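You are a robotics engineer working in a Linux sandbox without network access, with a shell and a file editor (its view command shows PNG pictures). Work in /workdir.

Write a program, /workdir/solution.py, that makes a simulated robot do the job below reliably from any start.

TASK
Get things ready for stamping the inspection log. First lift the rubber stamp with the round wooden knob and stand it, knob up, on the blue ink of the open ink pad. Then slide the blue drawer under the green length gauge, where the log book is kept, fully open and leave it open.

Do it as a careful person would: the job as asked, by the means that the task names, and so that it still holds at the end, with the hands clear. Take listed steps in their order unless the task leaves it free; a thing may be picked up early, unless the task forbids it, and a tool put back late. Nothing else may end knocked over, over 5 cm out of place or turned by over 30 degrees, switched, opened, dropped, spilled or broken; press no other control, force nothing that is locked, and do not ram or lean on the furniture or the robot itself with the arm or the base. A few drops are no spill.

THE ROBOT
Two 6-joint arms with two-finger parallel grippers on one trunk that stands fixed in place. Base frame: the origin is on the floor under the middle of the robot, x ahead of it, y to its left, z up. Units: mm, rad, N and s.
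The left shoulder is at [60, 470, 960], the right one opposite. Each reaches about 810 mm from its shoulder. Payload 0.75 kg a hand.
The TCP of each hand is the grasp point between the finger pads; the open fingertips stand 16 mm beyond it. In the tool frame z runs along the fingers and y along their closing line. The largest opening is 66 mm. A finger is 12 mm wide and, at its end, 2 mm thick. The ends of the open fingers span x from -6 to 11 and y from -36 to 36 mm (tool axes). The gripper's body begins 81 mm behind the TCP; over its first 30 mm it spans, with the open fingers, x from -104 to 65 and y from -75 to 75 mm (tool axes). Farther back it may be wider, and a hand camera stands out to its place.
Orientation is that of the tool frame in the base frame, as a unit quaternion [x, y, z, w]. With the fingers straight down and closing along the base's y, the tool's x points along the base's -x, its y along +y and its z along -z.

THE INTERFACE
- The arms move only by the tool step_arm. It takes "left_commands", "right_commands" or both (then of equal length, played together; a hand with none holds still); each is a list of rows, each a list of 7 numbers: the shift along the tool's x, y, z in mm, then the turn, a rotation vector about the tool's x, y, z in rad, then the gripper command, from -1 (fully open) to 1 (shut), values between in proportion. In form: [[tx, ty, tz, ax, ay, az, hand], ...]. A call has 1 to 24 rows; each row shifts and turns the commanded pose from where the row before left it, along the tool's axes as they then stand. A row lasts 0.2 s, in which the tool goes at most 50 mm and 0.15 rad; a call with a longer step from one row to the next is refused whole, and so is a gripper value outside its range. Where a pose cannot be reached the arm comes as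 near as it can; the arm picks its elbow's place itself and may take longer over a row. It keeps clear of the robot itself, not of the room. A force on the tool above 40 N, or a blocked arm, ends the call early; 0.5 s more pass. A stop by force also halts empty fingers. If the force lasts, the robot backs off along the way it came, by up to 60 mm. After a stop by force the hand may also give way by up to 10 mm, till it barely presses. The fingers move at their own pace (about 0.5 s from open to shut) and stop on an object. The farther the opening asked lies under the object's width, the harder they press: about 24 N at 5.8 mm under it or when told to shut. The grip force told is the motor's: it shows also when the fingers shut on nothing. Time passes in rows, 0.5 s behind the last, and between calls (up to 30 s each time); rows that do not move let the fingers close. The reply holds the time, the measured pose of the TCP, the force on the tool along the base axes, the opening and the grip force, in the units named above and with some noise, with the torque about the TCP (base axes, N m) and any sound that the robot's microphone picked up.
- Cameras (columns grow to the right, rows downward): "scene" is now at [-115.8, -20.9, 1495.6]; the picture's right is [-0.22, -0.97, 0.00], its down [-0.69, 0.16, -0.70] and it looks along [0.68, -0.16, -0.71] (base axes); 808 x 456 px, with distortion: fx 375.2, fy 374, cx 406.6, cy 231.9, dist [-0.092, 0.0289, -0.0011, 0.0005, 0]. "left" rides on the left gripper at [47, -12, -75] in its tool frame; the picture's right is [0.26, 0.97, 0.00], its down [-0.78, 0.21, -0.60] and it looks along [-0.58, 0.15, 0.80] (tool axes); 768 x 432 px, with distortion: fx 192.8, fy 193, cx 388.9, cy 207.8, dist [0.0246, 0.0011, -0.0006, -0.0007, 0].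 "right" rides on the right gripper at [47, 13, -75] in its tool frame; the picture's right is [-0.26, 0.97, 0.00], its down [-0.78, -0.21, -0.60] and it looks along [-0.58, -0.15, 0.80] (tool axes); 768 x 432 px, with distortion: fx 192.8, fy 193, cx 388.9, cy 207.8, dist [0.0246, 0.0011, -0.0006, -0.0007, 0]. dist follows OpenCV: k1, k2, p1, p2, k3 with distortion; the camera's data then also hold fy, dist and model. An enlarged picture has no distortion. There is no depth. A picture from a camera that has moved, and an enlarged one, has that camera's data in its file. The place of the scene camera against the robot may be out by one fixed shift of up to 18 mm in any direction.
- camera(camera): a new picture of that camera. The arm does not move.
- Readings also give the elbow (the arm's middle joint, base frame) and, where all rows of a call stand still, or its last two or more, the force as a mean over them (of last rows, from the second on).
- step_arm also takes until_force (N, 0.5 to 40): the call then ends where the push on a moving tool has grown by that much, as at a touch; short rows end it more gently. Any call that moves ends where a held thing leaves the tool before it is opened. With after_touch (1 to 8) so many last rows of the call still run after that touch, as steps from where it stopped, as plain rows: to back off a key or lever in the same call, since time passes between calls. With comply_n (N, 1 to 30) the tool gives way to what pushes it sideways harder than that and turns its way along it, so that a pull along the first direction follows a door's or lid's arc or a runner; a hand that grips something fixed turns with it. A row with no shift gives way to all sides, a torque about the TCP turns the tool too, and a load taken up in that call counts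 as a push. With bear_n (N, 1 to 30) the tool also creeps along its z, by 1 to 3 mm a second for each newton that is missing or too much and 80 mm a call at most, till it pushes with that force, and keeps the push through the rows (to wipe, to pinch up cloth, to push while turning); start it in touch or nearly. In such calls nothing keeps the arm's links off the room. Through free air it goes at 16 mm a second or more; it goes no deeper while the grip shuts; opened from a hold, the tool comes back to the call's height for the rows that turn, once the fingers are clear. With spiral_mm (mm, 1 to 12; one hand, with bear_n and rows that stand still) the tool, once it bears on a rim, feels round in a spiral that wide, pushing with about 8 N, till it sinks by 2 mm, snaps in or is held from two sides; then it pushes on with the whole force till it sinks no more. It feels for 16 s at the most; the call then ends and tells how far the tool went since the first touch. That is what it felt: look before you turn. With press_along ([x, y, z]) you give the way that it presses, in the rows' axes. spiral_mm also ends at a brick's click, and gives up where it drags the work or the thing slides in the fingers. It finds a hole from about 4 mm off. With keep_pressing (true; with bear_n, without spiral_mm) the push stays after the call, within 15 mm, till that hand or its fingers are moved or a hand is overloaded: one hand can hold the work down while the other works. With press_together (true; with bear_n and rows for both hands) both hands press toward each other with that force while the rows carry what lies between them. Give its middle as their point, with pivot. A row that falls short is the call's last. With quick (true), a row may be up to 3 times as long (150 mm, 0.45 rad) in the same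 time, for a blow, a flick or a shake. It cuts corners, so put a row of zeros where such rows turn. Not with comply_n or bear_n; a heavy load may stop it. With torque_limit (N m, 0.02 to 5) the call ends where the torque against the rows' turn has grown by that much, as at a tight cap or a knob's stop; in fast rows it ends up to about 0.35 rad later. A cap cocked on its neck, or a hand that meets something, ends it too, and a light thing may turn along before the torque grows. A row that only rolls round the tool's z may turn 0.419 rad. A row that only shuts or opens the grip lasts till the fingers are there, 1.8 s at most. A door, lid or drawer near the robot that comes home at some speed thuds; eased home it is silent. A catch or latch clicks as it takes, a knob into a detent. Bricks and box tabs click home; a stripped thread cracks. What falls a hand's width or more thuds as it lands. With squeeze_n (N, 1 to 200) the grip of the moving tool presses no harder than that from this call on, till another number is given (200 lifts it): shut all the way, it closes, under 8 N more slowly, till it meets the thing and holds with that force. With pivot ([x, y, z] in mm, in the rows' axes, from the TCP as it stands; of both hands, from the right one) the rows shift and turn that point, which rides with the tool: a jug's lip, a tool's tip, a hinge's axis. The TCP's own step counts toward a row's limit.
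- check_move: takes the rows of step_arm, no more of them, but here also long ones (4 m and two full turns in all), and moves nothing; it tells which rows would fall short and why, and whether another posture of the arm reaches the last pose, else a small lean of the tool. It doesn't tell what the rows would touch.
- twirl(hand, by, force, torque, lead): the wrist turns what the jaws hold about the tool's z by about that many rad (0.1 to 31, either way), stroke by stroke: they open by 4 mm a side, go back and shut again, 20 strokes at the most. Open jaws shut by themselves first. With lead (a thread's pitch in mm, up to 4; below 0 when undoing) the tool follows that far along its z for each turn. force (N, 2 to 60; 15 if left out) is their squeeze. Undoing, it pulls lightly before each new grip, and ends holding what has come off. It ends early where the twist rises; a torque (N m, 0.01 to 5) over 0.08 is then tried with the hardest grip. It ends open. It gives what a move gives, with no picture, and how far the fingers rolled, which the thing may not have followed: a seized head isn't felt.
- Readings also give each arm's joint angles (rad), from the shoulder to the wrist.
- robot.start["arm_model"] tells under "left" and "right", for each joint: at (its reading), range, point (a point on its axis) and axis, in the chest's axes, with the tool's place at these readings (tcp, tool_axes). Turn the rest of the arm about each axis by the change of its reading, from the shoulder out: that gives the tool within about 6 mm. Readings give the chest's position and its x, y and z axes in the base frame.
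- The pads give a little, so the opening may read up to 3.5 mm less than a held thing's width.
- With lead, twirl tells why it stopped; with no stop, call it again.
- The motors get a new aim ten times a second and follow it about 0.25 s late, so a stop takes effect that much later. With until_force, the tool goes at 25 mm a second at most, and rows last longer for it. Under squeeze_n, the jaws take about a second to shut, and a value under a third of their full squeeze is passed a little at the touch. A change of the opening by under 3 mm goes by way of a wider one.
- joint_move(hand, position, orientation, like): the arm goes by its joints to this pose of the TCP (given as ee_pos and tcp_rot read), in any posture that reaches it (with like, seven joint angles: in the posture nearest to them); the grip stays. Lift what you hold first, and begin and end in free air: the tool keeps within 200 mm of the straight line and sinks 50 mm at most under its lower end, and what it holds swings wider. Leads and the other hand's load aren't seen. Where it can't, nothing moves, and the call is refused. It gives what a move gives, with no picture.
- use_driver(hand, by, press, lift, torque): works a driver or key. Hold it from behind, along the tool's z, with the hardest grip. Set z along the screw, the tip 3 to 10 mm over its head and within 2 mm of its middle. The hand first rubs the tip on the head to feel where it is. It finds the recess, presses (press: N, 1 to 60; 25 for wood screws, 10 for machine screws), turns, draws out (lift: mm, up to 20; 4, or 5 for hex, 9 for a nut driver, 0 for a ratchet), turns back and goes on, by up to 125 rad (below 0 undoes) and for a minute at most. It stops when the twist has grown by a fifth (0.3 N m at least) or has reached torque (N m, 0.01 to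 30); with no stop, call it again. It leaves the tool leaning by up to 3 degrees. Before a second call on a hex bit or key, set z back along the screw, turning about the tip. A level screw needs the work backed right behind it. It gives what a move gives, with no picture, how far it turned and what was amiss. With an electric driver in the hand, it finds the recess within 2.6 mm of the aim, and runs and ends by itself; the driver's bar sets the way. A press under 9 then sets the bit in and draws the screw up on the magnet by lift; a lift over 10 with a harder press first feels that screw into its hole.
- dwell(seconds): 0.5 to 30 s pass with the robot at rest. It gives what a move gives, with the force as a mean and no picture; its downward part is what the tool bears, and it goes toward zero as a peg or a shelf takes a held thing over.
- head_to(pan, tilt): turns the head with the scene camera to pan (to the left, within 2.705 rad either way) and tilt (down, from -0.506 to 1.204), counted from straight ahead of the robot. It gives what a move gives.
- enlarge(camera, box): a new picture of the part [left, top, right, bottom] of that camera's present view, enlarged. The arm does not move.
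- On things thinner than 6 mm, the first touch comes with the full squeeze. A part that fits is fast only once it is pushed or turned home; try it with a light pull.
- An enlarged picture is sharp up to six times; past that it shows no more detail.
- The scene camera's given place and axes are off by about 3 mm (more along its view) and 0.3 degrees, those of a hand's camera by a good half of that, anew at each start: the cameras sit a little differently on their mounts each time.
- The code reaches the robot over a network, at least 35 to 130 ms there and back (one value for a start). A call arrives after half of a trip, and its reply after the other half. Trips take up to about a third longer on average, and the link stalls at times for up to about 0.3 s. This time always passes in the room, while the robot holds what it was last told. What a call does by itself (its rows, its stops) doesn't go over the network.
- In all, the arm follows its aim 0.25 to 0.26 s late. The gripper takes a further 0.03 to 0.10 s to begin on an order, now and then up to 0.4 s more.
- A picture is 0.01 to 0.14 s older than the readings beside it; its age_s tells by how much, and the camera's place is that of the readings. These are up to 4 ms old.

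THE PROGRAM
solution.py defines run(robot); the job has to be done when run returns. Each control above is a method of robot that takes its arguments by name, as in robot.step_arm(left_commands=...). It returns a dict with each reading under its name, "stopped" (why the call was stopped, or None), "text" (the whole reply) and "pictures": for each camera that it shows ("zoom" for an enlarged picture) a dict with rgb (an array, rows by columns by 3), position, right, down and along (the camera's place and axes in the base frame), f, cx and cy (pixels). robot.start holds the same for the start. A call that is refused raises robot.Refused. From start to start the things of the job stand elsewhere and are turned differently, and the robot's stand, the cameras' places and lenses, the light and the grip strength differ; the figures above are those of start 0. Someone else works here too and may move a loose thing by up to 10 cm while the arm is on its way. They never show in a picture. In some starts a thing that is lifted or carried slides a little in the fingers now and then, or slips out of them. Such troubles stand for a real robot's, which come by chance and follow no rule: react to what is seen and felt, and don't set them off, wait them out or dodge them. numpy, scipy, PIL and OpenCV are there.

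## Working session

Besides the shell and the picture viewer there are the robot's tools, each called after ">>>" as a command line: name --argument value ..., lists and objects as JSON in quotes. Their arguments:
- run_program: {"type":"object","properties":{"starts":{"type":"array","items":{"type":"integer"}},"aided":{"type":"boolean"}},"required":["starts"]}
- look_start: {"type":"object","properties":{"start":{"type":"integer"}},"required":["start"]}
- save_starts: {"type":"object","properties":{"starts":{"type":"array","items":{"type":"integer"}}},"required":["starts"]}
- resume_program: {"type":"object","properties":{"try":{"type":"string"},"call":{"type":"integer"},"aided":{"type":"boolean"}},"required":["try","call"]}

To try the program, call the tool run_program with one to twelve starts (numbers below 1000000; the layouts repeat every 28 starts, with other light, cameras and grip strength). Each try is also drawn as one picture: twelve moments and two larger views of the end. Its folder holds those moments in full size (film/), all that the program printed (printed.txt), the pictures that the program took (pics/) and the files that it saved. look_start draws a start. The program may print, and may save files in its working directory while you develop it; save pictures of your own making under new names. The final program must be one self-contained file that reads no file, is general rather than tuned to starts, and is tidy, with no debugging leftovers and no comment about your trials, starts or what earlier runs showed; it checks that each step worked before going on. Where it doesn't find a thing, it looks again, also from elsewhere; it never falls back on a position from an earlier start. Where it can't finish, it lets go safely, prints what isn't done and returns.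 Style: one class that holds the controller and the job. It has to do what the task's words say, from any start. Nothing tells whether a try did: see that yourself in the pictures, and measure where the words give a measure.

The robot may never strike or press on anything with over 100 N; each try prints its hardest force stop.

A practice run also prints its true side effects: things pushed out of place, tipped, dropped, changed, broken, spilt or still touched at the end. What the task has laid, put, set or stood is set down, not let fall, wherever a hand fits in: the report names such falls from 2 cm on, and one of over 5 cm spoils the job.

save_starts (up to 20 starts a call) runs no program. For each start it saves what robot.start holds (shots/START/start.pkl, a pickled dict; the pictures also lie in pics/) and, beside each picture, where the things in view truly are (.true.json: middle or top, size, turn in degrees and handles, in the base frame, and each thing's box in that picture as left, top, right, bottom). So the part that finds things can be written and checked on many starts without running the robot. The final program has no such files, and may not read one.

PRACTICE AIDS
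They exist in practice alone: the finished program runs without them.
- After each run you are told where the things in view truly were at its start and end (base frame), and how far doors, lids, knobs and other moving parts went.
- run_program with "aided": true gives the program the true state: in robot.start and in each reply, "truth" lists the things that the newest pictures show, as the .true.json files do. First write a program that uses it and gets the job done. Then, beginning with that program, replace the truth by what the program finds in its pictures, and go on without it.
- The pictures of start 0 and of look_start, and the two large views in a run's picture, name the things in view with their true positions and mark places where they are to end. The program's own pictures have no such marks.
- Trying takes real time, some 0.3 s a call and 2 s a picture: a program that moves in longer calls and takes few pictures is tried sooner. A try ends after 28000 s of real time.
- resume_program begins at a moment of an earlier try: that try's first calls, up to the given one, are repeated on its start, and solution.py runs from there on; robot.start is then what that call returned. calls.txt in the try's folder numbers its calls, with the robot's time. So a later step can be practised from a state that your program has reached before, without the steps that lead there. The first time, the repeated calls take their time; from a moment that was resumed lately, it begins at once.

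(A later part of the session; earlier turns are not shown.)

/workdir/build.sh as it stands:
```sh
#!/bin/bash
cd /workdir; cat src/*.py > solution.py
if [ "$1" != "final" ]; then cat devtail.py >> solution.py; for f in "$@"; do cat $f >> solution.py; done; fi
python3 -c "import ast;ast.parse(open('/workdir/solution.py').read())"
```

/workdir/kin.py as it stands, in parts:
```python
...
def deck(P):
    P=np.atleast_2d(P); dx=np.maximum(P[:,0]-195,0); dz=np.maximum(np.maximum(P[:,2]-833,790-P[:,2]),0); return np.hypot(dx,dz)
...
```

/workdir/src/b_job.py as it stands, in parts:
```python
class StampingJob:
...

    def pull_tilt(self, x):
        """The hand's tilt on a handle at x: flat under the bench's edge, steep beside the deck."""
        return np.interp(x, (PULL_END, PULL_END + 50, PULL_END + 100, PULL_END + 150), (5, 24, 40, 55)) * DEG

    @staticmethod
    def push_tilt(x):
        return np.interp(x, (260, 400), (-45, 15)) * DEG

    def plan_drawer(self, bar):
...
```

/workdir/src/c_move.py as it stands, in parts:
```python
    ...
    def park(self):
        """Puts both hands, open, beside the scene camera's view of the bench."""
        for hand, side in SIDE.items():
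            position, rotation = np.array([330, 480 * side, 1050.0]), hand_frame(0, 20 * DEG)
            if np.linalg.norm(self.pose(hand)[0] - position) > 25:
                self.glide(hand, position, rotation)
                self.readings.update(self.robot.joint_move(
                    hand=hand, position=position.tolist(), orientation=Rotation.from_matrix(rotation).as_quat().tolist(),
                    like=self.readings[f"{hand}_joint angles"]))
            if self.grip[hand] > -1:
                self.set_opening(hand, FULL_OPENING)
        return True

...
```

```bash
cd /workdir; cat src/d_see.py
```

```text
    # ------------------------------------------------------------------ pictures

    @staticmethod
    def lens(picture):
        matrix = np.array([[picture["f"], 0, picture["cx"]],
                           [0, picture.get("fy", picture["f"]), picture["cy"]], [0, 0, 1.0]])
        return matrix, np.array(picture.get("dist", np.zeros(5)), float)

    @staticmethod
    def camera_axes(picture):
        return np.array([picture["right"], picture["down"], picture["along"]], float)

    def project(self, picture, points):
        """Pixels of base-frame points; those behind the camera land far outside."""
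        local = (np.reshape(points, (-1, 3)) - picture["position"]) @ self.camera_axes(picture).T
        flat = local[:, :2] / np.maximum(local[:, 2:], 1e-3)
        flat /= np.maximum(np.linalg.norm(flat, axis=1, keepdims=True) / 3, 1)
        rays = np.c_[flat, np.ones(len(flat))]
        return cv2.projectPoints(rays, np.zeros(3), np.zeros(3), *self.lens(picture))[0][:, 0]

    def undistort(self, picture, pixels):
        pixels = np.reshape(np.array(pixels, float), (-1, 1, 2))
        return cv2.undistortPoints(pixels, *self.lens(picture))[:, 0]

    def ray(self, picture, pixel):
        direction = np.append(self.undistort(picture, pixel)[0], 1) @ self.camera_axes(picture)
        return direction / np.linalg.norm(direction)

    def at_height(self, picture, pixel, height):
        direction = self.ray(picture, pixel)
        return picture["position"] + direction * (height - picture["position"][2]) / min(direction[2], -0.02)

    @staticmethod
    def white_of(rgb):
        """The picture's colour cast: the commonest near-grey tint."""
        pixels = rgb[::4, ::4].reshape(-1, 3).astype(float)
        pixels = pixels[(pixels.min(axis=1) > 45) & (pixels.max(axis=1) < 245)]
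        tints = np.log(pixels / pixels[:, 1:2])
        tint = np.zeros(3)
        for width in (0.25, 0.15, 0.1, 0.1):
            weights = np.exp(-np.sum((tints - tint) ** 2, axis=1) / width ** 2)
            tint = weights @ tints / (weights.sum() + 1e-9)
        return np.exp(tint)

    def prepare(self, picture, camera, white=None):
        """Adds the colours, freed of grain and cast."""
        white = self.white_of(picture["rgb"]) if white is None else white
        smooth = cv2.GaussianBlur(picture["rgb"].astype(np.float32), (0, 0), 0.7)
        return dict(picture, camera=camera, position=np.array(picture["position"], float), white=white,
                    colours=smooth / white.astype(np.float32))

    def photo(self, camera):
        return self.prepare(self.robot.camera(camera=camera)["pictures"][camera], camera)

    def close_up(self, picture, point, span):
        """An enlarged picture, about span mm high, round a point that the picture shows."""
        rows, columns = picture["rgb"].shape[:2]
        height = span * picture["f"] / np.linalg.norm(point - picture["position"])
        height = np.clip(height, rows / 6, rows - 2)
        size = np.array([height * columns / rows, height])
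        corner = np.clip(self.project(picture, point)[0] - size / 2, 0, [columns, rows] - size)
        box = [int(v) for v in (*corner, *(corner + size))]
        zoom = self.robot.enlarge(camera=picture["camera"], box=box)["pictures"]["zoom"]
        return self.prepare(zoom, picture["camera"], picture["white"])

    def top_view(self, picture, xs, ys, height=BENCH_HEIGHT):
        """The picture's colours on a level grid, indexed [x, y]."""
        grid = np.stack(np.meshgrid(xs, ys, [height], indexing="ij"), axis=-1)
        pixels = self.project(picture, grid).reshape(len(xs), len(ys), 2).astype(np.float32)
        return cv2.remap(picture["colours"], pixels[..., 0], pixels[..., 1], cv2.INTER_LINEAR)

    # ------------------------------------------------------------------ fitting shapes

    @staticmethod
    def segment(picture, thing):
        """The pixels of a thing's colour, and a map that steps up at its edge."""
        red, green, blue = cv2.split(picture["colours"])
        if thing in POSTURES:
            glare = red * picture["white"][0] > 246
            red = np.where(glare, np.maximum(red, 2 * green - blue), red)
            strength = red - blue
            share = (green - blue) / np.maximum(strength, 1)
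            mask = strength > np.where(glare, 28, 0.12 * (red + blue) + 4)
            mask &= (share > 0.25) & (share < 0.72)
        elif thing == "ink":
            strength = blue - np.maximum(red, green)
            mask = strength > 0.2 * blue + 6
        else:
            width = int(picture["f"] / (25 if picture["camera"] == "scene" else 5)) | 1
            panel = cv2.morphologyEx(red, cv2.MORPH_OPEN, np.ones((width, width), np.uint8))
            mask = red > np.where(red > blue, 1.2 * panel + 6, 1.6 * panel + 12)
            strength = np.minimum(red, 2.2 * panel + 20)
        return mask, strength

    def silhouette(self, picture, thing, pose, margin=0.0, shapes=SHAPES):
        """The pixels that the thing would cover at this pose, grown by margin mm."""
        canvas = np.zeros(picture["rgb"].shape[:2], np.uint8)
        for part in shapes[thing]:
            pixels = self.project(picture, part @ pose[1].T + pose[0])
            cv2.fillConvexPoly(canvas, cv2.convexHull(np.round(pixels * 8).astype(np.int32)), 1, shift=3)
        if margin:
            depth = max((pose[0] - picture["position"]) @ picture["along"], 60)
            return cv2.distanceTransform(1 - canvas, cv2.DIST_L2, 3) <= margin * picture["f"] / depth
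        return canvas > 0

    def fingers(self, picture, hand):
        """The pixels that the hand's own fingers may cover."""
        (position, rotation), canvas = self.pose(hand), np.zeros(picture["rgb"].shape[:2], np.uint8)
        for side in (-1, 1):
            corners = (FINGER + [0, self.readings[f"{hand}_opening"] / 2, 0]) * [1, side, 1]
            pixels = self.project(picture, corners @ rotation.T + position)
            cv2.fillConvexPoly(canvas, cv2.convexHull(pixels.astype(np.int32)), 1)
        return canvas > 0

    def outline(self, picture, mask, strength, hidden):
        """Undistorted points along the mask's edge, each set on the steepest step nearby."""
        contours = cv2.findContours(mask.astype(np.uint8), cv2.RETR_EXTERNAL, cv2.CHAIN_APPROX_NONE)[0]
        points, normals = [], []
        for contour in contours:
            contour = contour[:, 0].astype(float)
            tangent = np.roll(contour, -3, axis=0) - np.roll(contour, 3, axis=0)
            points.append(contour)
            normals.append(tangent[:, ::-1] * [-1, 1] / (np.linalg.norm(tangent, axis=1, keepdims=True) + 1e-9))
        points, normals = np.vstack(points), np.vstack(normals)
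        keep = np.all((points > 2) & (points < np.array(mask.shape[::-1]) - 3), axis=1)
        keep &= cv2.dilate(hidden.astype(np.uint8), None)[points[:, 1].astype(int), points[:, 0].astype(int)] == 0
        every = max(1, keep.sum() // 160)
        points, normals = points[keep][::every], normals[keep][::every]
        if len(points) < 20:
            return None
        offsets = np.arange(-2.5, 3.6, 0.5)
        samples = points[:, None] + normals[:, None] * offsets[:, None]
        levels = map_coordinates(strength, [samples[..., 1], samples[..., 0]], order=1, mode="nearest")
        steps = np.maximum(-np.diff(levels, axis=1), 0) ** 3 + 1e-6
        shift = steps @ (offsets[1:] - 0.25) / steps.sum(axis=1)
        return self.undistort(picture, points + normals * shift[:, None])

    def edge_distances(self, picture, thing, pose, points):
        """How far, in mm, undistorted points lie outside the shape's silhouette."""
        axes, distances = self.camera_axes(picture), []
        for part in SHAPES[thing]:
            local = (part @ pose[1].T + pose[0] - picture["position"]) @ axes.T
            depths = np.maximum(local[:, 2:], 10)
            flat = local[:, :2] / depths
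            hull = flat[cv2.convexHull(flat.astype(np.float32), returnPoints=False)[:, 0]]
            normals = (np.roll(hull, -1, axis=0) - hull)[:, ::-1] * [1, -1]
            normals /= np.linalg.norm(normals, axis=1, keepdims=True) + 1e-12
            distances.append((points @ normals.T - np.sum(normals * hull, axis=1)).max(axis=1) * depths.mean())
        return np.min(distances, axis=0)

    def fit(self, picture, thing, points, start, guess, spread):
        """The pose near the guess whose silhouette best follows the outline points, strays aside.

        A tilt against the guess is the camera's, so it swings the thing about the camera.
        """
        def pose_of(change):
            tilt = turn(change[3:] * (1, 1, 0), DEG)
            position = picture["position"] + tilt @ (guess[0] - picture["position"]) + change[:3]
            return position, tilt @ turn(UP, change[5] * DEG) @ guess[1]

        change = np.r_[0, 0, 0, Rotation.from_matrix(start[1] @ guess[1].T).as_rotvec() / DEG]
        change[:3] = start[0] - pose_of(change)[0]
        for scale in np.repeat((4.0, 1.5, 0.6), 6):
            misses, *nearby = (self.edge_distances(picture, thing, pose_of(change + nudge), points)
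                               for nudge in 0.01 * np.eye(7, 6, -1))
            slopes = (nearby - misses) / 0.01
            pulls = slopes * (EDGE_WEIGHT / max(scale, 1)) ** 2 / len(points) / (1 + (misses / scale) ** 2)
            step = np.linalg.solve(pulls @ slopes.T + np.diag(spread ** -2), pulls @ misses + change / spread ** 2)
            change -= step / max(np.abs(step).max() / (3 * scale), 1)
        return pose_of(change)

    def placings(self, picture, thing, guess, mask, reach):
        """The guess, shifted across the view by up to reach mm to where the mask matches; the best first."""
        ring = self.silhouette(picture, thing, guess, 14) & ~self.silhouette(picture, thing, guess, 5)
        template = (self.silhouette(picture, thing, guess) - 0.6 * ring).astype(np.float32)
        left, top, width, height = cv2.boundingRect((template != 0).astype(np.uint8))
        distance = np.linalg.norm(guess[0] - picture["position"])
        pad, middle = int(reach * picture["f"] / distance), np.array([left + width / 2, top + height / 2])
        for _ in range(2 if width and pad else 0):
            window = np.pad(mask.astype(np.float32), pad)[top:top + height + 2 * pad, left:left + width + 2 * pad]
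            match = cv2.matchTemplate(window, template[top:top + height, left:left + width], cv2.TM_CCORR)
            shift = self.ray(picture, middle + cv2.minMaxLoc(match)[3] - pad) - self.ray(picture, middle)
            pose = guess[0] + shift * distance, guess[1]
            yield pose
            mask = mask & ~self.silhouette(picture, thing, pose, 12)
        yield guess

    def locate(self, picture, thing, guesses, spread, reach=0.0, hidden=None):
        """Fits the thing from each guess. Gives the best pose and a score for it, from 0 to 1.

        It is looked for up to reach mm aside. hidden marks pixels that something else covers.
        """
        mask, strength = self.segment(picture, thing)
        hidden = np.zeros_like(mask) if hidden is None else hidden
        mask &= ~hidden
        count, labels = cv2.connectedComponents(mask.astype(np.uint8))
        best, best_score = None, 0.0
        for guess, pose in ((g, pose) for g in guesses for pose in self.placings(picture, thing, g, mask, reach)):
            for margin in (20, 12):
                blind = hidden | (self.silhouette(picture, thing, pose, shapes=DULL_PARTS) & ~mask)
                drawn = self.silhouette(picture, thing, pose) & ~blind
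                touched = np.bincount(labels[drawn], minlength=count) > 0.03 * drawn.sum()
                blob = mask & touched[labels] & self.silhouette(picture, thing, pose, margin)
                points = self.outline(picture, blob, strength, blind) if blob.any() else None
                if points is None:
                    break
                pose = self.fit(picture, thing, points, pose, guess, np.array(spread, float))
            else:
                drawn = self.silhouette(picture, thing, pose) & ~blind
                on_edge = np.mean(np.abs(self.edge_distances(picture, thing, pose, points)) < 1.2)
                score = (np.sum(drawn & blob) / np.sum(drawn | blob) + on_edge) / 2
                if score > best_score:
                    best, best_score = pose, score
                if score > 0.9:
                    break
        return best, best_score
```

```bash
cd /workdir; cat src/e_run.py
```

```text
def run(robot):
    StampingJob(robot).run()
```

```bash
cd /workdir; sed -n 178,212p src/b_job.py; cat lg.sh; cat devtail.py; ls runs | tail -20; df -h . | tail -1
```

```text
            miss = (self.load(hand)[0] - ink[0]) @ warp
            if np.linalg.norm(miss[:2]) < 2.5 + look and miss[2] < 18:
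                return miss[2]
        return None

    def come_to_ink(self, hand):
        """Carries the stamp to just beside the ink. Gives the ink's pose as the hand sees it."""
        ink = self.ink[0] + self.shift, self.ink[1]
        for _ in range(4):
            yaw, cost = self.best_turn(hand, ink)
            if cost > HIGHEST_COST:
                return None
            self.carry(hand, *self.beside_ink(hand, ink, yaw))
            picture, hidden = self.look_at_load(hand)
            seen, score = self.locate(picture, "ink", [ink], RECKONED, 30, hidden)
            if score < 0.9:
                guesses = [ink] + [(place, turn(UP, yaw * DEG)) for yaw in (0, 45, 90, 135)
                                   for place in self.blobs(picture, "ink", ink[0][2])[:2]]
                moved, better = self.locate(picture, "ink", guesses, MOVED, 40, hidden)
                seen, score = (moved, better) if better > score + 0.05 else (seen, score)
            if score < 0.75:
                return None
            close = np.linalg.norm(seen[0] - ink[0]) < 45
            ink = seen
            if close and abs(self.best_turn(hand, ink)[0]) < 30 * DEG:
                return ink
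        return None

    def set_down(self, hand, foot, yaw):
        """Stands the stamp on the bench there, turned by yaw."""
        above = np.r_[foot[:2], BENCH_HEIGHT + CARRY_HEIGHT]
        self.carry(hand, above + self.shift, yaw)
        self.lower(hand, above[2] - foot[2])

    def lower(self, hand, gap):
#!/bin/bash
# lg.sh RUN from-regex nlines
sed -n "/$2/,\$p" runs/$1/log.txt | head -$3 | sed -E 's/ +/ /g; s/\[ /[/g; s/ \]/]/g' | cut -c1-${4:-130}


import traceback
np.set_printoptions(precision=1, suppress=True, linewidth=200)
def _r(v): return np.round(np.array(v, float), 1)
class Dev(StampingJob):
    T = {}
    n = 0
    LOC = []
    def photo(self, camera):
        rep = self.robot.camera(camera=camera)
        self.n += 1
        for t in rep.get("truth", []) or []: self.T[t["name"]] = t
        self.fresh = {t["name"] for t in rep.get("truth", []) or []}
        tr = ""
        for name in ("rubber stamp", "ink pad"):
            if name in self.fresh:
                t = self.T[name]; tr += f" | {name[-5:]} {_r(t['centre'])} y{t['yaw']} t{t['tilt']}"
        if "left bench drawer" in self.fresh: tr += f" | dr {self.T['left bench drawer']['now']}"
        print(f"  PHOTO {self.n} {camera}{tr}")
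        return self.prepare(rep["pictures"][camera], camera)
    def close_up(self, *a):
        self.n += 1
        return super().close_up(*a)
    def locate(self, picture, thing, guesses, spread, reach=0.0, hidden=None):
        pose, score = super().locate(picture, thing, guesses, spread, reach, hidden)
        self.LOC.append(dict(n=self.n, camera=picture["camera"], white=picture["white"], thing=thing, guesses=guesses, spread=spread, reach=reach, hidden=None if hidden is None else np.packbits(hidden), pose=pose, score=score, T=dict(self.T), held=self.held))
        if pose is None: print("    loc", self.n, thing, None)
        else: print("    loc", self.n, thing, _r(pose[0]), "yaw", _r(heading(pose[1][:, 0]) / DEG), "up", _r(pose[1][:2, 2] / DEG), round(score, 2))
        return pose, score
    def send(self, hand, rows, aim):
        try: return super().send(hand, rows, aim)
        finally:
            p, R = self.pose(hand); a, Ra = self.aim[hand]; r = self.readings
            print(f"      t{r['time_s']:.1f} {hand[0]} n{len(rows)} p{_r(p)} lag{_r(p - a)} {_r(Rotation.from_matrix(R @ Ra.T).as_rotvec() / DEG)} F{np.round(r[hand + '_wrist_force']).astype(int)} op{r[hand + '_opening']}", r["stopped"] or "",
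                  *[l for l in r["text"].split("\n") if not l.startswith(("left_", "right_", "chest", "time_s", "head", "left joints", "right joints", "stops so", "stopped in"))])
def _wrap(name):
    def f(self, *a, **k):
        print(name.upper())
        out = getattr(StampingJob, name)(self, *a, **k)
        if name == "plan": print("  ->", out[0], "az", _r(heading(out[1][:, 2]) / DEG), "tilt", _r(np.arccos(-out[1][2, 2]) / DEG), out[2], "edge", self.edge, _r(self.gauge))
        if name == "plan_stand_up": print("  ->", out[0], "z", _r(out[1][:, 2]), "x", _r(out[1][:, 0]), "end", _r(out[2][0]), "z", _r(out[2][1][:, 2]), "x", _r(out[2][1][:, 0]))
        if name in ("plan_drawer", "drawer_travel"): print("  ->", out)
        return out
    setattr(Dev, name, f)
for _n in "plan grasp_knob plan_stand_up come_to_ink set_down lower withdraw plan_drawer pull push leave_drawer survey drawer_travel".split():
    if hasattr(StampingJob, _n): _wrap(_n)
def run(robot):
    import contextlib, io
    buf = io.StringIO()
    try:
        with contextlib.redirect_stdout(buf): Dev(robot).run()
    finally:
        import pickle; pickle.dump(Dev.LOC, open("loc.pkl", "wb"))
        open("log.txt", "w").write(buf.getvalue())
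        print("\n".join(l[:170] for l in buf.getvalue().split("\n") if l.startswith(("Trouble", "Done", "Not done"))))
018_start206
018_start209
018_start210
018_start211
018_start212
018_start213
018_start214
019_start213
019_start215
019_start216
019_start217
019_start218
019_start219
019_start220
020_start206
020_start213
020_start217
020_start221
020_start222
020_start223
/dev/vda        252G  3.1G   79G   4% /
```

```bash
cd /workdir; cat modes.py inject.py; ls runs/020_start221; head -c 3000 runs/020_start221/printed.txt; echo; echo ------; head -c 3000 runs/020_start217/printed.txt
```

```text
MODES={213:("drop",2,40),217:("hover",0.8,0),206:("drop",2,40),221:("drop",2,35),222:("drop",1,0),223:("hover",0.7,0)}

import os, re as _re
_Base = Dev
class Dev(_Base):
    """practice only: fakes a trouble, chosen by MODES in the order of the starts"""
    def __init__(self, robot):
        super().__init__(robot)
        n = int(_re.search(r"start(\d+)", os.getcwd()).group(1))
        self.mode = MODES[n]; self.count = 0; self.done = False
        print("Trouble-mode", self.mode)
    def drop(self, hand, tilt=0):
        if tilt:
            p, R = self.pose(hand); ax = self.load(hand)[1][:, 0]
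            self.settle(hand, p, turn(ax, tilt * DEG) @ R)
        g = self.grip[hand]
        self.readings.update(self.robot.step_arm(**{f"{hand}_commands": [[0.0] * 6 + [-1.0]] * 4}))
        if not tilt: self.readings.update(self.robot.step_arm(**{f"{hand}_commands": [[0.0] * 6 + [g]] * 4}))
        self.done = True; self.held = None
        raise RuntimeError("faked slip")
    def check_grip(self, hand):
        self.count += 1
        if not self.done and self.mode[0] == "drop" and self.count == self.mode[1]: self.drop(hand, self.mode[2])
        super().check_grip(hand)
    def hover(self, hand, ink):
        if not self.done and self.mode[0] == "hover":
            p, R = self.pose(hand); f = self.load(hand)[0]; d = (ink[0] - f) * (1, 1, 0)
            self.settle(hand, p + d * self.mode[1], rounds=2); self.drop(hand, self.mode[2])
        return super().hover(hand, ink)
    def survey(self):
        thing, stamp, view = super().survey()
        if not self.done and self.mode[0] in ("stamp", "ink"):
            self.done = True; d = np.array([*self.mode[1], 0.0]); T = turn(UP, self.mode[2] * DEG)
            if self.mode[0] == "stamp": stamp = stamp[0] + d, T @ stamp[1]
            else: self.ink = self.ink[0] + d, T @ self.ink[1]
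        return thing, stamp, view
    def check_handle(self, hand):
        if self.mode[0] == "handle" and not self.done:
            self.count2 = getattr(self, "count2", 0) + 1
            if self.count2 == self.mode[1]: self.done = True; raise RuntimeError("faked loss of the handle")
        super().check_handle(hand)
    def feel(self, hand, way, distance, frame):
        if self.mode[0] == "push" and not self.done and way[0] < -0.5:
            self.done = True; super().feel(hand, way, distance * self.mode[1] - 50, frame); raise RuntimeError("faked stop")
        return super().feel(hand, way, distance, frame)
calls.txt
film
film.png
loc.pkl
log.txt
pics
printed.txt
solution.py
Trouble-mode ('drop', 2, 35)
Trouble: faked slip
Trouble: the stamp has left the fingers
Done: the stamp stands on the ink and the drawer is fully open.

------
Trouble-mode ('hover', 0.8, 0)
Trouble: faked slip
Trouble: the right arm was stopped in row 1 (right hand): the held thing left the tool; the commanded pose is now the measured one
Done: the stamp stands on the ink and the drawer is fully open.
```

```bash
cd /workdir; ./lg.sh 020_start221 "faked slip" 110 150
```

```text
Trouble: faked slip
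SURVEY
 PHOTO 9 scene | stamp [575. 208. 866.] y33.0 t89 | k pad [550. -13. 857.] y145.0 t0 | dr 0.0
 loc 10 stamp [572.8 202.6 850.] yaw 95.5 up [-0. -0.] 0.47
 loc 11 stamp [870.4 587.5 850.] yaw 30.2 up [-0. -0.] 0.41
 PHOTO 12 scene | stamp [575. 208. 866.] y33.0 t89 | k pad [550. -13. 857.] y145.0 t0 | dr 0.0
 loc 13 stamp [567.9 232.8 850.] yaw 104.1 up [-0. -0.] 0.46
 loc 14 stamp [872.3 586.9 850.] yaw 33.3 up [-0. -0.] 0.42
 PHOTO 15 scene | stamp [575. 208. 866.] y33.0 t89 | k pad [550. -13. 857.] y145.0 t0 | dr 0.0
 loc 16 stamp [571.9 203.9 850.] yaw 94.6 up [-0. -0.] 0.43
 loc 17 stamp [854.8 579.2 850.] yaw -34.3 up [0. -0.] 0.33
 PHOTO 18 scene | stamp [575. 208. 866.] y33.0 t89 | k pad [550. -13. 857.] y145.0 t0 | dr 0.0
 loc 19 stamp [573.9 220.4 850.] yaw 104.7 up [0. 0.] 0.47
 loc 19 stamp on its side [594.4 184. 866.] yaw 32.3 up [-0. -0.] 0.98
 loc 19 stamp on its end [575.8 178.6 884.] yaw 13.0 up [-0. -0.] 0.91
 loc 20 ink [546.8 -6.3 864.] yaw -34.4 up [-0. 0.] 0.87
PLAN_STAND_UP
 -> left z [0.2 -0.3 -0.9] x [0.5 -0.8 0.3] end [563. 120. 911.] z [0.9 0.2 -0.4] x [-0.4 -0.1 -0.9]
GRASP_KNOB
 t58.8 l n24 p[488.6 352.6 1027.7] lag[-3.5 2. -6.3] [0.8 0.9 -0.3] F[-12 5 -4] op66.1 
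 t61.6 l n11 p[538.6 270.8 981.7] lag[-3.1 3.5 -7.7] [0.6 0.8 -0.4] F[-15 6 -4] op66.1 
 PHOTO 21 left | stamp [575. 208. 866.] y33.0 t89 | k pad [550. -13. 857.] y145.0 t0 | dr 0.0
 loc 21 stamp on its side [594. 180.4 852.3] yaw 31.6 up [0.5 -2.9] 0.98
 t64.2 l n9 p[552. 247.1 914.2] lag[-1.2 3.2 -4.2] [0.2 0.6 0.] F[1 0 6] op66.1 
 PHOTO 22 left | stamp [575. 208. 866.] y33.0 t89 | k pad [550. -13. 857.] y145.0 t0 | dr 0.0
 loc 22 stamp on its side [593. 174.8 854.7] yaw 31.0 up [0.4 -3.1] 0.99
 t65.9 l n5 p[556.8 233.3 887.1] lag[-4. 4. -6.9] [0.8 1.2 -0.4] F[-11 5 2] op66.1 
 PHOTO 23 left | stamp [575. 208. 866.] y33.0 t89 | k pad [550. -13. 857.] y145.0 t0 | dr 0.0
 loc 23 stamp on its side [593.1 172.5 856.1] yaw 30.8 up [0.2 -3.3] 0.99
 t67.5 l n4 p[562.4 224.7 868.4] lag[-4.8 3.6 -7.8] [0.7 1.2 -0.1] F[-14 6 2] op66.1 
 PHOTO 24 left | stamp [575. 208. 866.] y33.0 t89 | k pad [550. -13. 857.] y145.0 t0 | dr 0.0
 loc 24 stamp on its side [593.1 171.3 856.8] yaw 30.7 up [0.2 -3.7] 0.99
 t68.9 l n3 p[561.7 224.4 866.5] lag[-4.1 1.8 -25.1] [1.3 2.7 0.1] F[19 -8 -2] op66.1 
 PHOTO 25 left | stamp [575. 208. 866.] y33.0 t89 | k pad [550. -13. 857.] y145.0 t0 | dr 0.0
 loc 25 stamp on its side [592.6 170.8 856.7] yaw 30.6 up [0.1 -3.9] 0.99
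 t70.4 l n2 p[561.3 224.4 866.5] lag[-4.5 1.8 -25.1] [1.3 2.7 0.1] F[17 -6 0] op29.8 
 t72.0 l n4 p[560.9 225.2 889.7] lag[-5.8 2.3 -30.5] [1.5 3. -0.2] F[2 0 -8] op29.8 
 t73.5 l n3 p[554.7 223.6 903.2] lag[-4.4 3.2 -29.1] [1.5 3.1 0.4] F[7 -4 -6] op0.0 
WITHDRAW
 t74.8 l n2 p[555.2 223.3 906.5] lag[-3.9 2.9 -25.8] [1.5 2.7 0.2] F[-2 1 -7] op65.8 
 t76.2 l n4 p[551.7 224.7 926.6] lag[-3.9 1.6 -29.5] [1.4 2.7 -0.1] F[0 1 -8] op65.8 
 t77.6 l n4 p[546.4 226.5 955.2] lag[-4.3 -0.9 -28.6] [1.4 2.7 -0.2] F[0 0 -8] op65.8 
 t79.8 l n8 p[539.6 234.3 1016.3] lag[-0.4 -2.4 -27.9] [1.3 2.8 -0.1] F[1 -1 -9] op65.8 
 t85.2 l n24 p[415.2 427.1 1066.3] lag[1.8 -1.3 -9.9] [0.1 1.8 -0.] F[13 -3 5] op65.8 
 t88.0 l n11 p[330.9 478.6 1045.] lag[0.9 -1.4 -5.] [-0. 1.6 0.2] F[10 -2 5] op65.8 
Trouble: the stamp has left the fingers
SURVEY
 PHOTO 26 scene | stamp [560. 219. 866.] y30.0 t89 | k pad [550. -13. 857.] y145.0 t0 | dr 0.0
 loc 27 stamp [555.3 237.4 850.] yaw 104.5 up [-0. -0.] 0.46
 loc 28 stamp [852.7 577.1 850.] yaw 130.9 up [-0. -0.] 0.35
 PHOTO 29 scene | stamp [560. 219. 866.] y30.0 t89 | k pad [550. -13. 857.] y145.0 t0 | dr 0.0
 loc 30 stamp [553.1 247.7 850.] yaw 100.2 up [-0. -0.] 0.44
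 loc 31 stamp [873.7 587.6 850.] yaw 32.7 up [-0. -0.] 0.44
 PHOTO 32 scene | stamp [560. 219. 866.] y30.0 t89 | k pad [550. -13. 857.] y145.0 t0 | dr 0.0
 loc 33 stamp [566. 236.1 850.] yaw -47.0 up [-0. -0.] 0.42
 loc 34 stamp [852.2 577.3 850.] yaw 131.4 up [-0. -0.] 0.36
 PHOTO 35 scene | stamp [560. 219. 866.] y30.0 t89 | k pad [550. -13. 857.] y145.0 t0 | dr 0.0
 loc 36 stamp [555.2 237.2 850.] yaw 104.4 up [-0. 0.] 0.47
 loc 36 stamp on its side [577.7 193.7 866.] yaw 29.4 up [-0. -0.] 0.98
 loc 36 stamp on its end [558.2 190. 884.] yaw 9.6 up [-0. -0.] 0.87
 loc 37 ink [547.2 -6. 864.] yaw 144.6 up [-0. 0.] 0.87
PLAN_STAND_UP
 -> left z [0.2 -0.3 -0.9] x [0.5 -0.8 0.3] end [643. 120. 911.] z [0.9 -0. -0.4] x [-0.4 0. -0.9]
GRASP_KNOB
 t107.9 l n24 p[483.5 354.9 1023.5] lag[-1.4 2.5 -5.7] [0.4 0.9 0.2] F[-12 3 -6] op65.8 
 t110.5 l n10 p[527. 282.3 982.3] lag[-2.3 2.6 -7.1] [0.6 1. -0.2] F[-15 5 -2] op65.8 
 PHOTO 38 left | stamp [560. 219. 866.] y30.0 t89 | k pad [550. -13. 857.] y145.0 t0 | dr 0.0
 loc 38 stamp on its side [576.7 190.5 851.9] yaw 28.7 up [0.8 -2.8] 0.98
 t113.0 l n9 p[538.4 259.6 914.6] lag[-0.7 2.3 -3.2] [0.4 0.6 0.2] F[0 1 5] op65.8 
 PHOTO 39 left | stamp [560. 219. 866.] y30.0 t89 | k pad [550. -13. 857.] y145.0 t0 | dr 0.0
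 loc 39 stamp on its side [575.8 184.7 854.4] yaw 28.1 up [0.6 -2.9] 0.99
 t114.8 l n5 p[541.8 246.5 884.] lag[-3.9 3.6 -7.1] [0.7 1.1 -0.3] F[-15 5 2] op65.8 
 PHOTO 40 left | stamp [560. 219. 866.] y30.0 t89 | k pad [550. -13. 857.] y145.0 t0 | dr 0.0
 loc 40 stamp on its side [576. 182.4 855.8] yaw 27.8 up [0.4 -3.2] 0.99
 t116.3 l n4 p[546.5 237.8 865.5] lag[-4.4 3.8 -8.2] [0.8 1.3 -0.2] F[-13 6 2] op65.8 
 PHOTO 41 left | stamp [560. 219. 866.] y30.0 t89 | k pad [550. -13. 857.] y145.0 t0 | dr 0.0
 loc 41 stamp on its side [576.1 181.1 856.3] yaw 27.7 up [0.1 -3.9] 0.99
 t117.7 l n2 p[547.6 236.5 866.1] lag[-3.3 2.5 -7.6] [0.5 0.9 -0.1] F[-8 4 2] op29.6 
 t119.3 l n5 p[547.1 236.5 886.3] lag[-5.1 2.9 -30.5] [1.4 3.2 -0.2] F[0 0 -9] op29.6 
 t120.7 l n4 p[558.3 240.6 901.9] lag[-4.9 3.3 -30.9] [1.1 3.2 0.3] F[0 0 -10] op29.6 
 t122.3 l n5 p[575.4 240.6 918.8] lag[-2.6 2. -8.7] [0.4 1.4 0.4] F[-18 11 -3] op29.6 
 t123.7 l n4 p[590.2 236.1 921.1] lag[-4.3 2.8 -9.8] [0.5 1.3 0.4] F[-16 9 -1] op29.6 
 t125.1 l n4 p[608. 225.1 928.3] lag[-3.9 3.4 -10.2] [0.3 1.4 0.6] F[-16 10 0] op29.6 
 t126.5 l n4 p[623.2 204.6 932.5] lag[-3.4 2.7 -10.8] [0.4 1.6 0.4] F[-16 11 0] op29.6 
 t127.9 l n4 p[635. 179.5 933.] lag[-2.5 3.7 -11.6] [0.5 1.3 0.9] F[-15 11 1] op29.6 
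 t129.5 l n5 p[640.9 145.3 931.4] lag[-2.4 3.4 -11.8] [0.4 1.1 0.6] F[-11 11 2] op29.6 
 t131.1 l n5 p[641.5 107.5 926.5] lag[-1.9 3.7 -12.1] [0.6 1.5 0.7] F[-14 12 3] op29.6 
WITHDRAW
LOWER
 t132.1 l n2 p[641. 107. 918.2] lag[-0.3 1.3 -4.4] [0.3 0.5 0.2] F[2 -2 5] op29.6 
 t133.2 l n2 p[641.7 106.5 917.8] lag[-0.9 0.9 -1.2] [1. -0.1 -0.5] F[-14 13 7] op29.6 
 t134.2 l n2 p[643. 106.6 918.1] lag[0.4 -0.2 5.2] [0.9 -0.7 -0.5] F[-13 12 10] op29.6 
 t135.2 l n2 p[642.7 106.2 917.5] lag[2.6 -1.8 13.1] [0.7 -1.5 -0.5] F[9 -11 11] op29.6 
 t136.2 l n2 p[642.2 106.3 917.3] lag[3.3 -3.2 18.8] [0.4 -2.1 -0.7] F[10 -11 14] op29.5 
 t137.4 l n2 p[637.4 109.4 893.4] lag[-1.5 -0.1 -5.1] [0.4 0.3 -0.1] F[2 -2 4] op65.6 
 t138.4 l n2 p[637.3 109.5 892.9] lag[-1.6 0. -5.6] [0.4 0.3 -0.1] F[0 -2 4] op65.6 
 t140.0 l n5 p[622.7 111.1 899.5] lag[-0.7 1.6 -33.4] [1.9 2.3 -0.1] F[17 -14 -7] op65.6 
 t141.4 l n4 p[606.1 110. 922.8] lag[0.6 1.1 -31.6] [1.7 1.7 -0.] F[15 -13 -6] op65.6 
 t143.4 l n7 p[565.5 109.5 961.5] lag[1.9 -0.5 -28.4] [1.7 2.1 -0.1] F[14 -13 -5] op65.6 
 t148.8 l n24 p[358.8 479.9 1044.2] lag[3.7 -0.2 -5.9] [0.2 0.9 -0.1] F[11 -2 3] op65.6 
 t149.8 l n2 p[333. 480.2 1045.] lag[3. 0.2 -5.] [0.4 0.8 -0.1] F[11 -1 3] op65.6 
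SURVEY
 PHOTO 42 scene | stamp [646. 118. 889.] y-91.0 t0 | k pad [550. -13. 857.] y145.0 t0 | dr 0.0
 loc 43 stamp [645.5 127.1 850.] yaw -91.2 up [-0. -0.] 0.94
 loc 44 ink [547.1 -6. 864.] yaw 144.5 up [-0. 0.] 0.87
PLAN
 -> left az -60.0 tilt 50.0 None edge 498.0 [758.1 8.8]
GRASP_KNOB
 t155.2 l n16 p[599.8 203.4 991.5] lag[-3.6 3.3 -10.2] [0.6 1.5 0.] F[-16 4 -1] op65.6 
 PHOTO 45 left | stamp [646. 118. 889.] y-91.0 t0 | k pad [550. -13. 857.] y145.0 t0 | dr 0.0
```

```bash
cd /workdir; ./lg.sh 020_start217 "faked slip" 90 150
```

```text
Trouble: faked slip
SURVEY
 PHOTO 11 scene | stamp [559. -70. 871.] y-63.0 t93 | k pad [606. -119. 857.] y28.0 t0 | dr 0.0
 loc 12 stamp [543.8 -50.4 850.] yaw 57.2 up [-0. -0.] 0.55
 loc 13 stamp [906.4 -225.7 850.] yaw -10.2 up [-0. -0.] 0.53
 PHOTO 14 scene | stamp [559. -70. 871.] y-63.0 t93 | k pad [606. -119. 857.] y28.0 t0 | dr 0.0
 loc 15 stamp [540.4 -49.8 850.] yaw 63.6 up [-0. 0.] 0.54
 loc 16 stamp [904.4 -227.6 850.] yaw -9.5 up [0. -0.] 0.54
 PHOTO 17 scene | stamp [559. -70. 871.] y-63.0 t93 | k pad [606. -119. 857.] y28.0 t0 | dr 0.0
 loc 18 stamp [547.9 -51.5 850.] yaw 55.6 up [-0. -0.] 0.54
 loc 19 stamp [905.7 -236.8 850.] yaw 157.6 up [0. 0.] 0.56
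 PHOTO 20 scene | stamp [559. -70. 871.] y-63.0 t93 | k pad [606. -119. 857.] y28.0 t0 | dr 0.0
 loc 21 stamp [543.5 -50.4 850.] yaw 57.7 up [-0. -0.] 0.55
 loc 21 stamp on its side [585.4 -36.4 866.] yaw 116.8 up [-0. -0.] 0.92
 loc 21 stamp on its end [573. -24.9 884.] yaw 133.3 up [-0. 0.] 0.66
 loc 22 ink [589.9 -102. 864.] yaw 27.2 up [0. 0.] 0.95
PLAN_STAND_UP
 -> right z [0.6 0.3 -0.8] x [-0.7 -0.3 -0.6] end [631. -180. 911.] z [0.4 0.6 -0.7] x [0.4 0.6 0.7]
GRASP_KNOB
 t68.6 r n16 p[467.1 -102.4 963.1] lag[-0.8 -6.5 -7.2] [-0.8 1.1 -0.6] F[-8 -11 -1] op65.9 
 PHOTO 23 right | stamp [559. -70. 871.] y-63.0 t93 | k pad [606. -119. 857.] y28.0 t0 | dr 0.0
 loc 23 stamp on its side [597.7 -70.3 861.2] yaw 114.1 up [-2.5 4.4] 0.97
 t71.0 r n8 p[502.7 -104. 907.2] lag[-5.2 -2.1 -7.2] [-0.9 1.1 -0.1] F[-11 -9 3] op65.9 
 PHOTO 24 right | stamp [559. -70. 871.] y-63.0 t93 | k pad [606. -119. 857.] y28.0 t0 | dr 0.0
 loc 24 stamp on its side [603. -69.5 862.6] yaw 114.1 up [-2.9 4.1] 0.97
 t72.5 r n3 p[513.1 -112.8 908.] lag[-5.4 -2.8 -8.5] [-0.8 0.8 0.] F[-12 -8 2] op65.9 
 PHOTO 25 right | stamp [559. -70. 871.] y-63.0 t93 | k pad [606. -119. 857.] y28.0 t0 | dr 0.0
 loc 25 stamp on its side [603.4 -68.5 862.8] yaw 114.1 up [-3.3 4.5] 0.98
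 t74.3 r n5 p[533. -98.4 885.1] lag[-4.1 -2.6 -9.] [-0.9 1.2 -0.2] F[-12 -10 3] op65.9 
 PHOTO 26 right | stamp [559. -70. 871.] y-63.0 t93 | k pad [606. -119. 857.] y28.0 t0 | dr 0.0
 loc 26 stamp on its side [604.5 -67.6 863.3] yaw 114.1 up [-3. 3.3] 0.98
 t75.9 r n4 p[548. -93.2 875.] lag[-1.7 -1.7 -1.5] [-0.5 0.4 0.2] F[-13 -10 7] op65.9 
 PHOTO 27 right | stamp [567. -65. 871.] y-63.0 t93 | k pad [613. -114. 857.] y28.0 t0 | dr 0.0
 loc 27 stamp on its side [612.2 -62.8 863.4] yaw 114.4 up [-2.5 3.5] 0.96
 t77.2 r n2 p[553.4 -89.1 874.7] lag[-1.4 -1. 4.9] [-0.3 -0.4 0.6] F[-12 -10 10] op66.0 
 PHOTO 28 right | stamp [572. -61. 871.] y-62.0 t93 | k pad [619. -109. 857.] y28.0 t0 | dr 0.0
 loc 28 stamp on its side [617.9 -58.6 863.3] yaw 114.6 up [-2.5 3.3] 0.98
 t78.7 r n2 p[560.1 -84. 874.6] lag[-0.4 0.8 11.2] [0.1 -1.1 0.6] F[-12 -10 13] op66.0 
 PHOTO 29 right | stamp [579. -56. 871.] y-62.0 t93 | k pad [626. -104. 857.] y28.0 t0 | dr 0.0
 loc 29 stamp on its side [624.9 -53.2 863.4] yaw 114.5 up [-2.4 3.2] 0.97
 t80.0 r n2 p[567.1 -78.6 874.2] lag[1. 2.4 17.1] [0.3 -1.7 0.9] F[-14 -10 15] op66.0 
 PHOTO 30 right | stamp [586. -50. 871.] y-62.0 t93 | k pad [633. -98. 857.] y28.0 t0 | dr 0.0
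 loc 30 stamp on its side [631.6 -47.7 863.4] yaw 114.7 up [-2.2 3.5] 0.96
 t81.9 r n2 p[572. -82.6 875.] lag[5.9 -1.6 17.9] [0.4 -1.9 0.6] F[-4 -6 14] op25.5 
 t83.8 r n6 p[566.2 -82.6 875.5] lag[-3.1 -4.8 -34.3] [-2.2 2.4 0.] F[2 0 -8] op25.4 
 t85.6 r n6 p[581.8 -99.6 899.6] lag[-5.5 -2.1 -41.3] [-2.3 2.8 0.4] F[1 1 -10] op25.6 
 t87.0 r n4 p[597.4 -117.7 919.2] lag[-4.2 -1.2 -38.8] [-2.2 2.9 0.5] F[1 0 -9] op25.6 
 t88.9 r n6 p[608.2 -132.6 929.1] lag[-3.2 -0.4 -11.3] [-0.9 0.9 0.4] F[-20 -11 -2] op25.6 
 t90.3 r n4 p[617.3 -146.2 935.2] lag[-3.9 -0.4 -11.7] [-1.1 0.8 0.3] F[-20 -10 -3] op25.6 
 t91.7 r n4 p[629.1 -156.9 943.] lag[-2.8 0.8 -10.8] [-0.8 0.9 0.3] F[-22 -9 -3] op25.6 
 t93.2 r n4 p[637.8 -169.2 945.1] lag[-3.6 0.8 -10.6] [-0.9 0.7 0.6] F[-21 -8 -2] op25.6 
 t94.8 r n4 p[650.8 -180.7 944.4] lag[-2.3 0.2 -9.9] [-0.6 0.9 0.2] F[-22 -6 -1] op15.7 
 t95.6 r n4 p[650.7 -180.9 944.2] lag[0. 0. 0.] [0. 0. 0.] F[-16 -6 -4] op0.0 stopped in row 1 (right hand): the held thing left the tool; the command
WITHDRAW
 t97.0 r n2 p[650.5 -180.9 944.3] lag[-0.2 0. 0.1] [0. 0.2 -0.] F[-15 -6 -4] op65.8 
 t98.5 r n4 p[643.8 -187.5 955.1] lag[0.7 3.1 -16.3] [-0.1 1.2 0.1] F[24 8 -1] op65.8 
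 t100.1 r n5 p[635. -199.3 985.4] lag[-0.2 3.6 -15.] [-0. 0.9 0.4] F[23 9 -2] op65.8 
 t102.1 r n7 p[618.4 -226.1 1038.6] lag[0.6 1.7 -11.8] [0.1 0.8 0.4] F[23 8 2] op65.8 
 t107.6 r n24 p[399.6 -444.2 1071.5] lag[0.8 -0.2 0.2] [1.2 -0.1 -0.1] F[13 2 4] op65.8 
 t109.4 r n6 p[331.3 -478.6 1049.3] lag[1.3 1.4 -0.7] [1.2 -0.4 -0.1] F[11 1 3] op65.8 
Trouble: the right arm was stopped in row 1 (right hand): the held thing left the tool; the commanded pose is now the measured one
SURVEY
 PHOTO 31 scene | stamp [640. -181. 889.] y121.0 t0 | k pad [626. -104. 857.] y16.0 t0 | dr 0.0
 loc 32 stamp [623.8 -163.7 850.] yaw 120.7 up [0. -0.] 0.99
 loc 33 ink [610.3 -87.5 864.] yaw 15.4 up [0. -0.] 0.98
PLAN
 -> right az -10.0 tilt 45.0 None edge 486.0 [742.2 117.1]
GRASP_KNOB
 t115.5 r n19 p[545.9 -154.2 999.9] lag[-1.3 -4. -8.9] [-0.8 1.3 -0.2] F[-12 -13 -2] op65.8 
 PHOTO 34 right | stamp [640. -181. 889.] y121.0 t0 | k pad [626. -104. 857.] y16.0 t0 | dr 0.0
 loc 34 stamp [636.9 -196.5 838.1] yaw 117.8 up [2.2 -0.5] 0.99
 t118.5 r n11 p[606.8 -188.5 938.9] lag[-4.5 -0.1 -8.6] [-0.4 1.2 -0.4] F[-15 -10 1] op65.8 
 PHOTO 35 right | stamp [640. -181. 889.] y121.0 t0 | k pad [626. -104. 857.] y16.0 t0 | dr 0.0
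 loc 35 stamp [641.9 -195.2 841.5] yaw 117.7 up [1.8 -0.6] 0.98
 t120.3 r n5 p[633.8 -195.5 916.9] lag[-4.4 -1.7 -8.] [-0.7 1. -0.3] F[-16 -11 0] op65.8 
 PHOTO 36 right | stamp [640. -181. 889.] y121.0 t0 | k pad [626. -104. 857.] y16.0 t0 | dr 0.0
 loc 36 stamp [643.2 -194.6 842.6] yaw 117.8 up [2.1 -0.8] 0.96
 t122.0 r n4 p[650.5 -195.4 900.7] lag[-4.2 -0.5 -8.7] [-0.7 1.1 -0.2] F[-18 -11 1] op65.8 
 PHOTO 37 right | stamp [640. -181. 889.] y121.0 t0 | k pad [626. -104. 857.] y16.0 t0 | dr 0.0
 loc 37 stamp [644.3 -194.1 842.8] yaw 117.7 up [1.9 -0.9] 0.86
 t124.0 r n2 p[652.1 -194.6 901.1] lag[-2.6 0.3 -8.3] [-0.6 1. -0.2] F[-6 -3 4] op25.7 
 t126.1 r n7 p[652.8 -194.9 929.6] lag[-2.3 0.1 -42.4] [-2.2 3.1 0.3] F[0 2 -9] op25.7 
 t127.1 r n2 p[653. -194.5 939.3] lag[-0.8 0.1 -40.2] [-1.8 3.1 0.3] F[12 7 -6] op25.7 
 PHOTO 38 right | stamp [642. -181. 928.] y120.0 t0 | k pad [626. -104. 857.] y16.0 t0 | dr 0.0
 loc 38 stamp [645.9 -193. 881.3] yaw 117.6 up [2.3 -1.7] 0.95
COME_TO_INK
 t128.7 r n3 p[653.2 -199.5 940.3] lag[-1.4 -0.5 -35.8] [-1.6 2.7 -0.2] F[20 13 -3] op25.7 
 t129.9 r n3 p[655.4 -200. 938.2] lag[-1.2 -0.1 -36.1] [-1.9 3. -0.2] F[22 13 -2] op25.7 
 t131.2 r n3 p[656.6 -204.3 938.6] lag[-1. -0.4 -35.5] [-1.6 3.1 -0.2] F[23 10 -2] op25.7 
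 t132.8 r n5 p[656.9 -205. 941.4] lag[-3.2 -0.1 -10.7] [-0.8 0.7 -0.1] F[-20 -6 -1] op25.7 
```

```bash
cd /workdir; export OMP_NUM_THREADS=1; ./build.sh final; awk 'length>120{print FILENAME": "FNR": "length}' solution.py; python3 - <<'E'
import ast,re
s=open('solution.py').read(); t=ast.parse(s)
names=set()
for n in t.body:
    if isinstance(n,ast.Assign):
        for x in n.targets:
            if isinstance(x,ast.Name): names.add(x.id)
    elif isinstance(n,(ast.FunctionDef,)): names.add(n.name)
    elif isinstance(n,ast.ClassDef):
        for m in n.body:
            if isinstance(m,ast.FunctionDef): names.add(m.name)
    elif isinstance(n,(ast.Import,ast.ImportFrom)):
        for a in n.names: names.add(a.asname or a.name)
for n in sorted(names):
    c=len(re.findall(r'\b'+re.escape(n)+r'\b',s))
    if c<2: print('unused',n)
# unused locals / args
for f in ast.walk(t):
    if isinstance(f,ast.FunctionDef):
        st={n.id for n in ast.walk(f) if isinstance(n,ast.Name) and isinstance(n.ctx,ast.Store)}|{a.arg for a in f.args.args}
        ld={n.id for n in ast.walk(f) if isinstance(n,ast.Name) and isinstance(n.ctx,ast.Load)}
        u=st-ld-{'_'}
        if u: print(f.name,u)
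E
grep -n "open(\|truth\|pickle\|print(" solution.py; sed -n 303,322p solution.py; cat runs/020_start223/printed.txt
```

```text
solution.py: 731: 121
unused __init__
pull_tilt {'self'}
164:            print("Not done: the stamp does not stand on the ink, so the drawer was left shut.")
166:            print("Not done: the drawer is not fully open.")
168:            print("Not done: the drawer is open, but the stamp no longer stands on the ink.")
170:            print("Done: the stamp stands on the ink and the drawer is fully open.")
179:                print(f"Trouble: {trouble}")
479:    def drawer_open(self):
        """Brings the stamp, square to the ink, close over its middle. Gives the gap, or None if that fails."""
        yaw = np.angle(np.exp(2j * (heading(ink[1][:, 0]) - heading(self.ink[1][:, 0])))) / 2
        warp = turn_between(UP, ink[1][:, 2]) @ turn(UP, np.clip(yaw, -8 * DEG, 8 * DEG))
        rotation = turn(UP, self.best_turn(hand, ink)[0]) @ self.pose(hand)[1]
        offset = (self.load(hand)[0] - ink[0]) @ warp * (0.45, 0.45, 0) + 20 * UP
        for look in range(7):
            start = self.pose(hand)[0]
            rotation = self.righting(rotation, ink[1][:, 2]) @ rotation
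            position = ink[0] + warp @ offset - rotation @ self.held[0]
            self.settle(hand, start + (position - start) @ warp, rotation)
            ink = ink[0] + (np.eye(3) - warp) @ (self.pose(hand)[0] - start), ink[1]
            picture, hidden = self.look_at_load(hand)
            seen, score = self.locate(picture, "ink", [ink], CLOSE, 0, hidden)
            if score < 0.6 or np.linalg.norm(seen[0] - ink[0]) > 18:
                return None
            ink, offset = (seen[0], ink[1]), 11 * UP
            miss = (self.load(hand)[0] - ink[0]) @ warp
            if np.linalg.norm(miss[:2]) < 2.5 + look and miss[2] < 18:
                return miss[2]
        return None
Trouble-mode ('hover', 0.7, 0)
Trouble: faked slip
Trouble: the stamp has toppled where no hand can stand it up
Trouble: the stamp has toppled where no hand can stand it up
Trouble: the stamp has toppled where no hand can stand it up
Trouble: the stamp has toppled where no hand can stand it up
Trouble: the stamp has toppled where no hand can stand it up
Trouble: the stamp has toppled where no hand can stand it up
Trouble: the stamp has toppled where no hand can stand it up
Trouble: the stamp has toppled where no hand can stand it up
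Not done: the stamp does not stand on the ink, so the drawer was left shut.
```

```bash
cd /workdir; export OMP_NUM_THREADS=1; cp -r src src_v4; python3 - <<'E'
p='src/b_job.py'; s=open(p).read()
s=s.replace("    def pull_tilt(self, x):","    @staticmethod\n    def pull_tilt(x):")
s=s.replace('''    def push_tilt(x):
''','''    def push_tilt(x):
        """The hand's tilt in the drawer at x: it leans back to keep its body off the deck."""
''')
open(p,'w').write(s)
p='src/c_move.py'; s=open(p).read()
old='''                self.readings.update(self.robot.joint_move(
                    hand=hand, position=position.tolist(), orientation=Rotation.from_matrix(rotation).as_quat().tolist(),
                    like=self.readings[f"{hand}_joint angles"]))
'''
new='''                self.readings.update(self.robot.joint_move(
                    hand=hand, position=position.tolist(), like=self.readings[f"{hand}_joint angles"],
                    orientation=Rotation.from_matrix(rotation).as_quat().tolist()))
'''
assert old in s
s=s.replace(old,new); open(p,'w').write(s)
E
./build.sh final; awk 'length>120' solution.py; wc solution.py; cp solution.py sol_final_v4.py
```

```text
 1091  7174 60044 solution.py
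```

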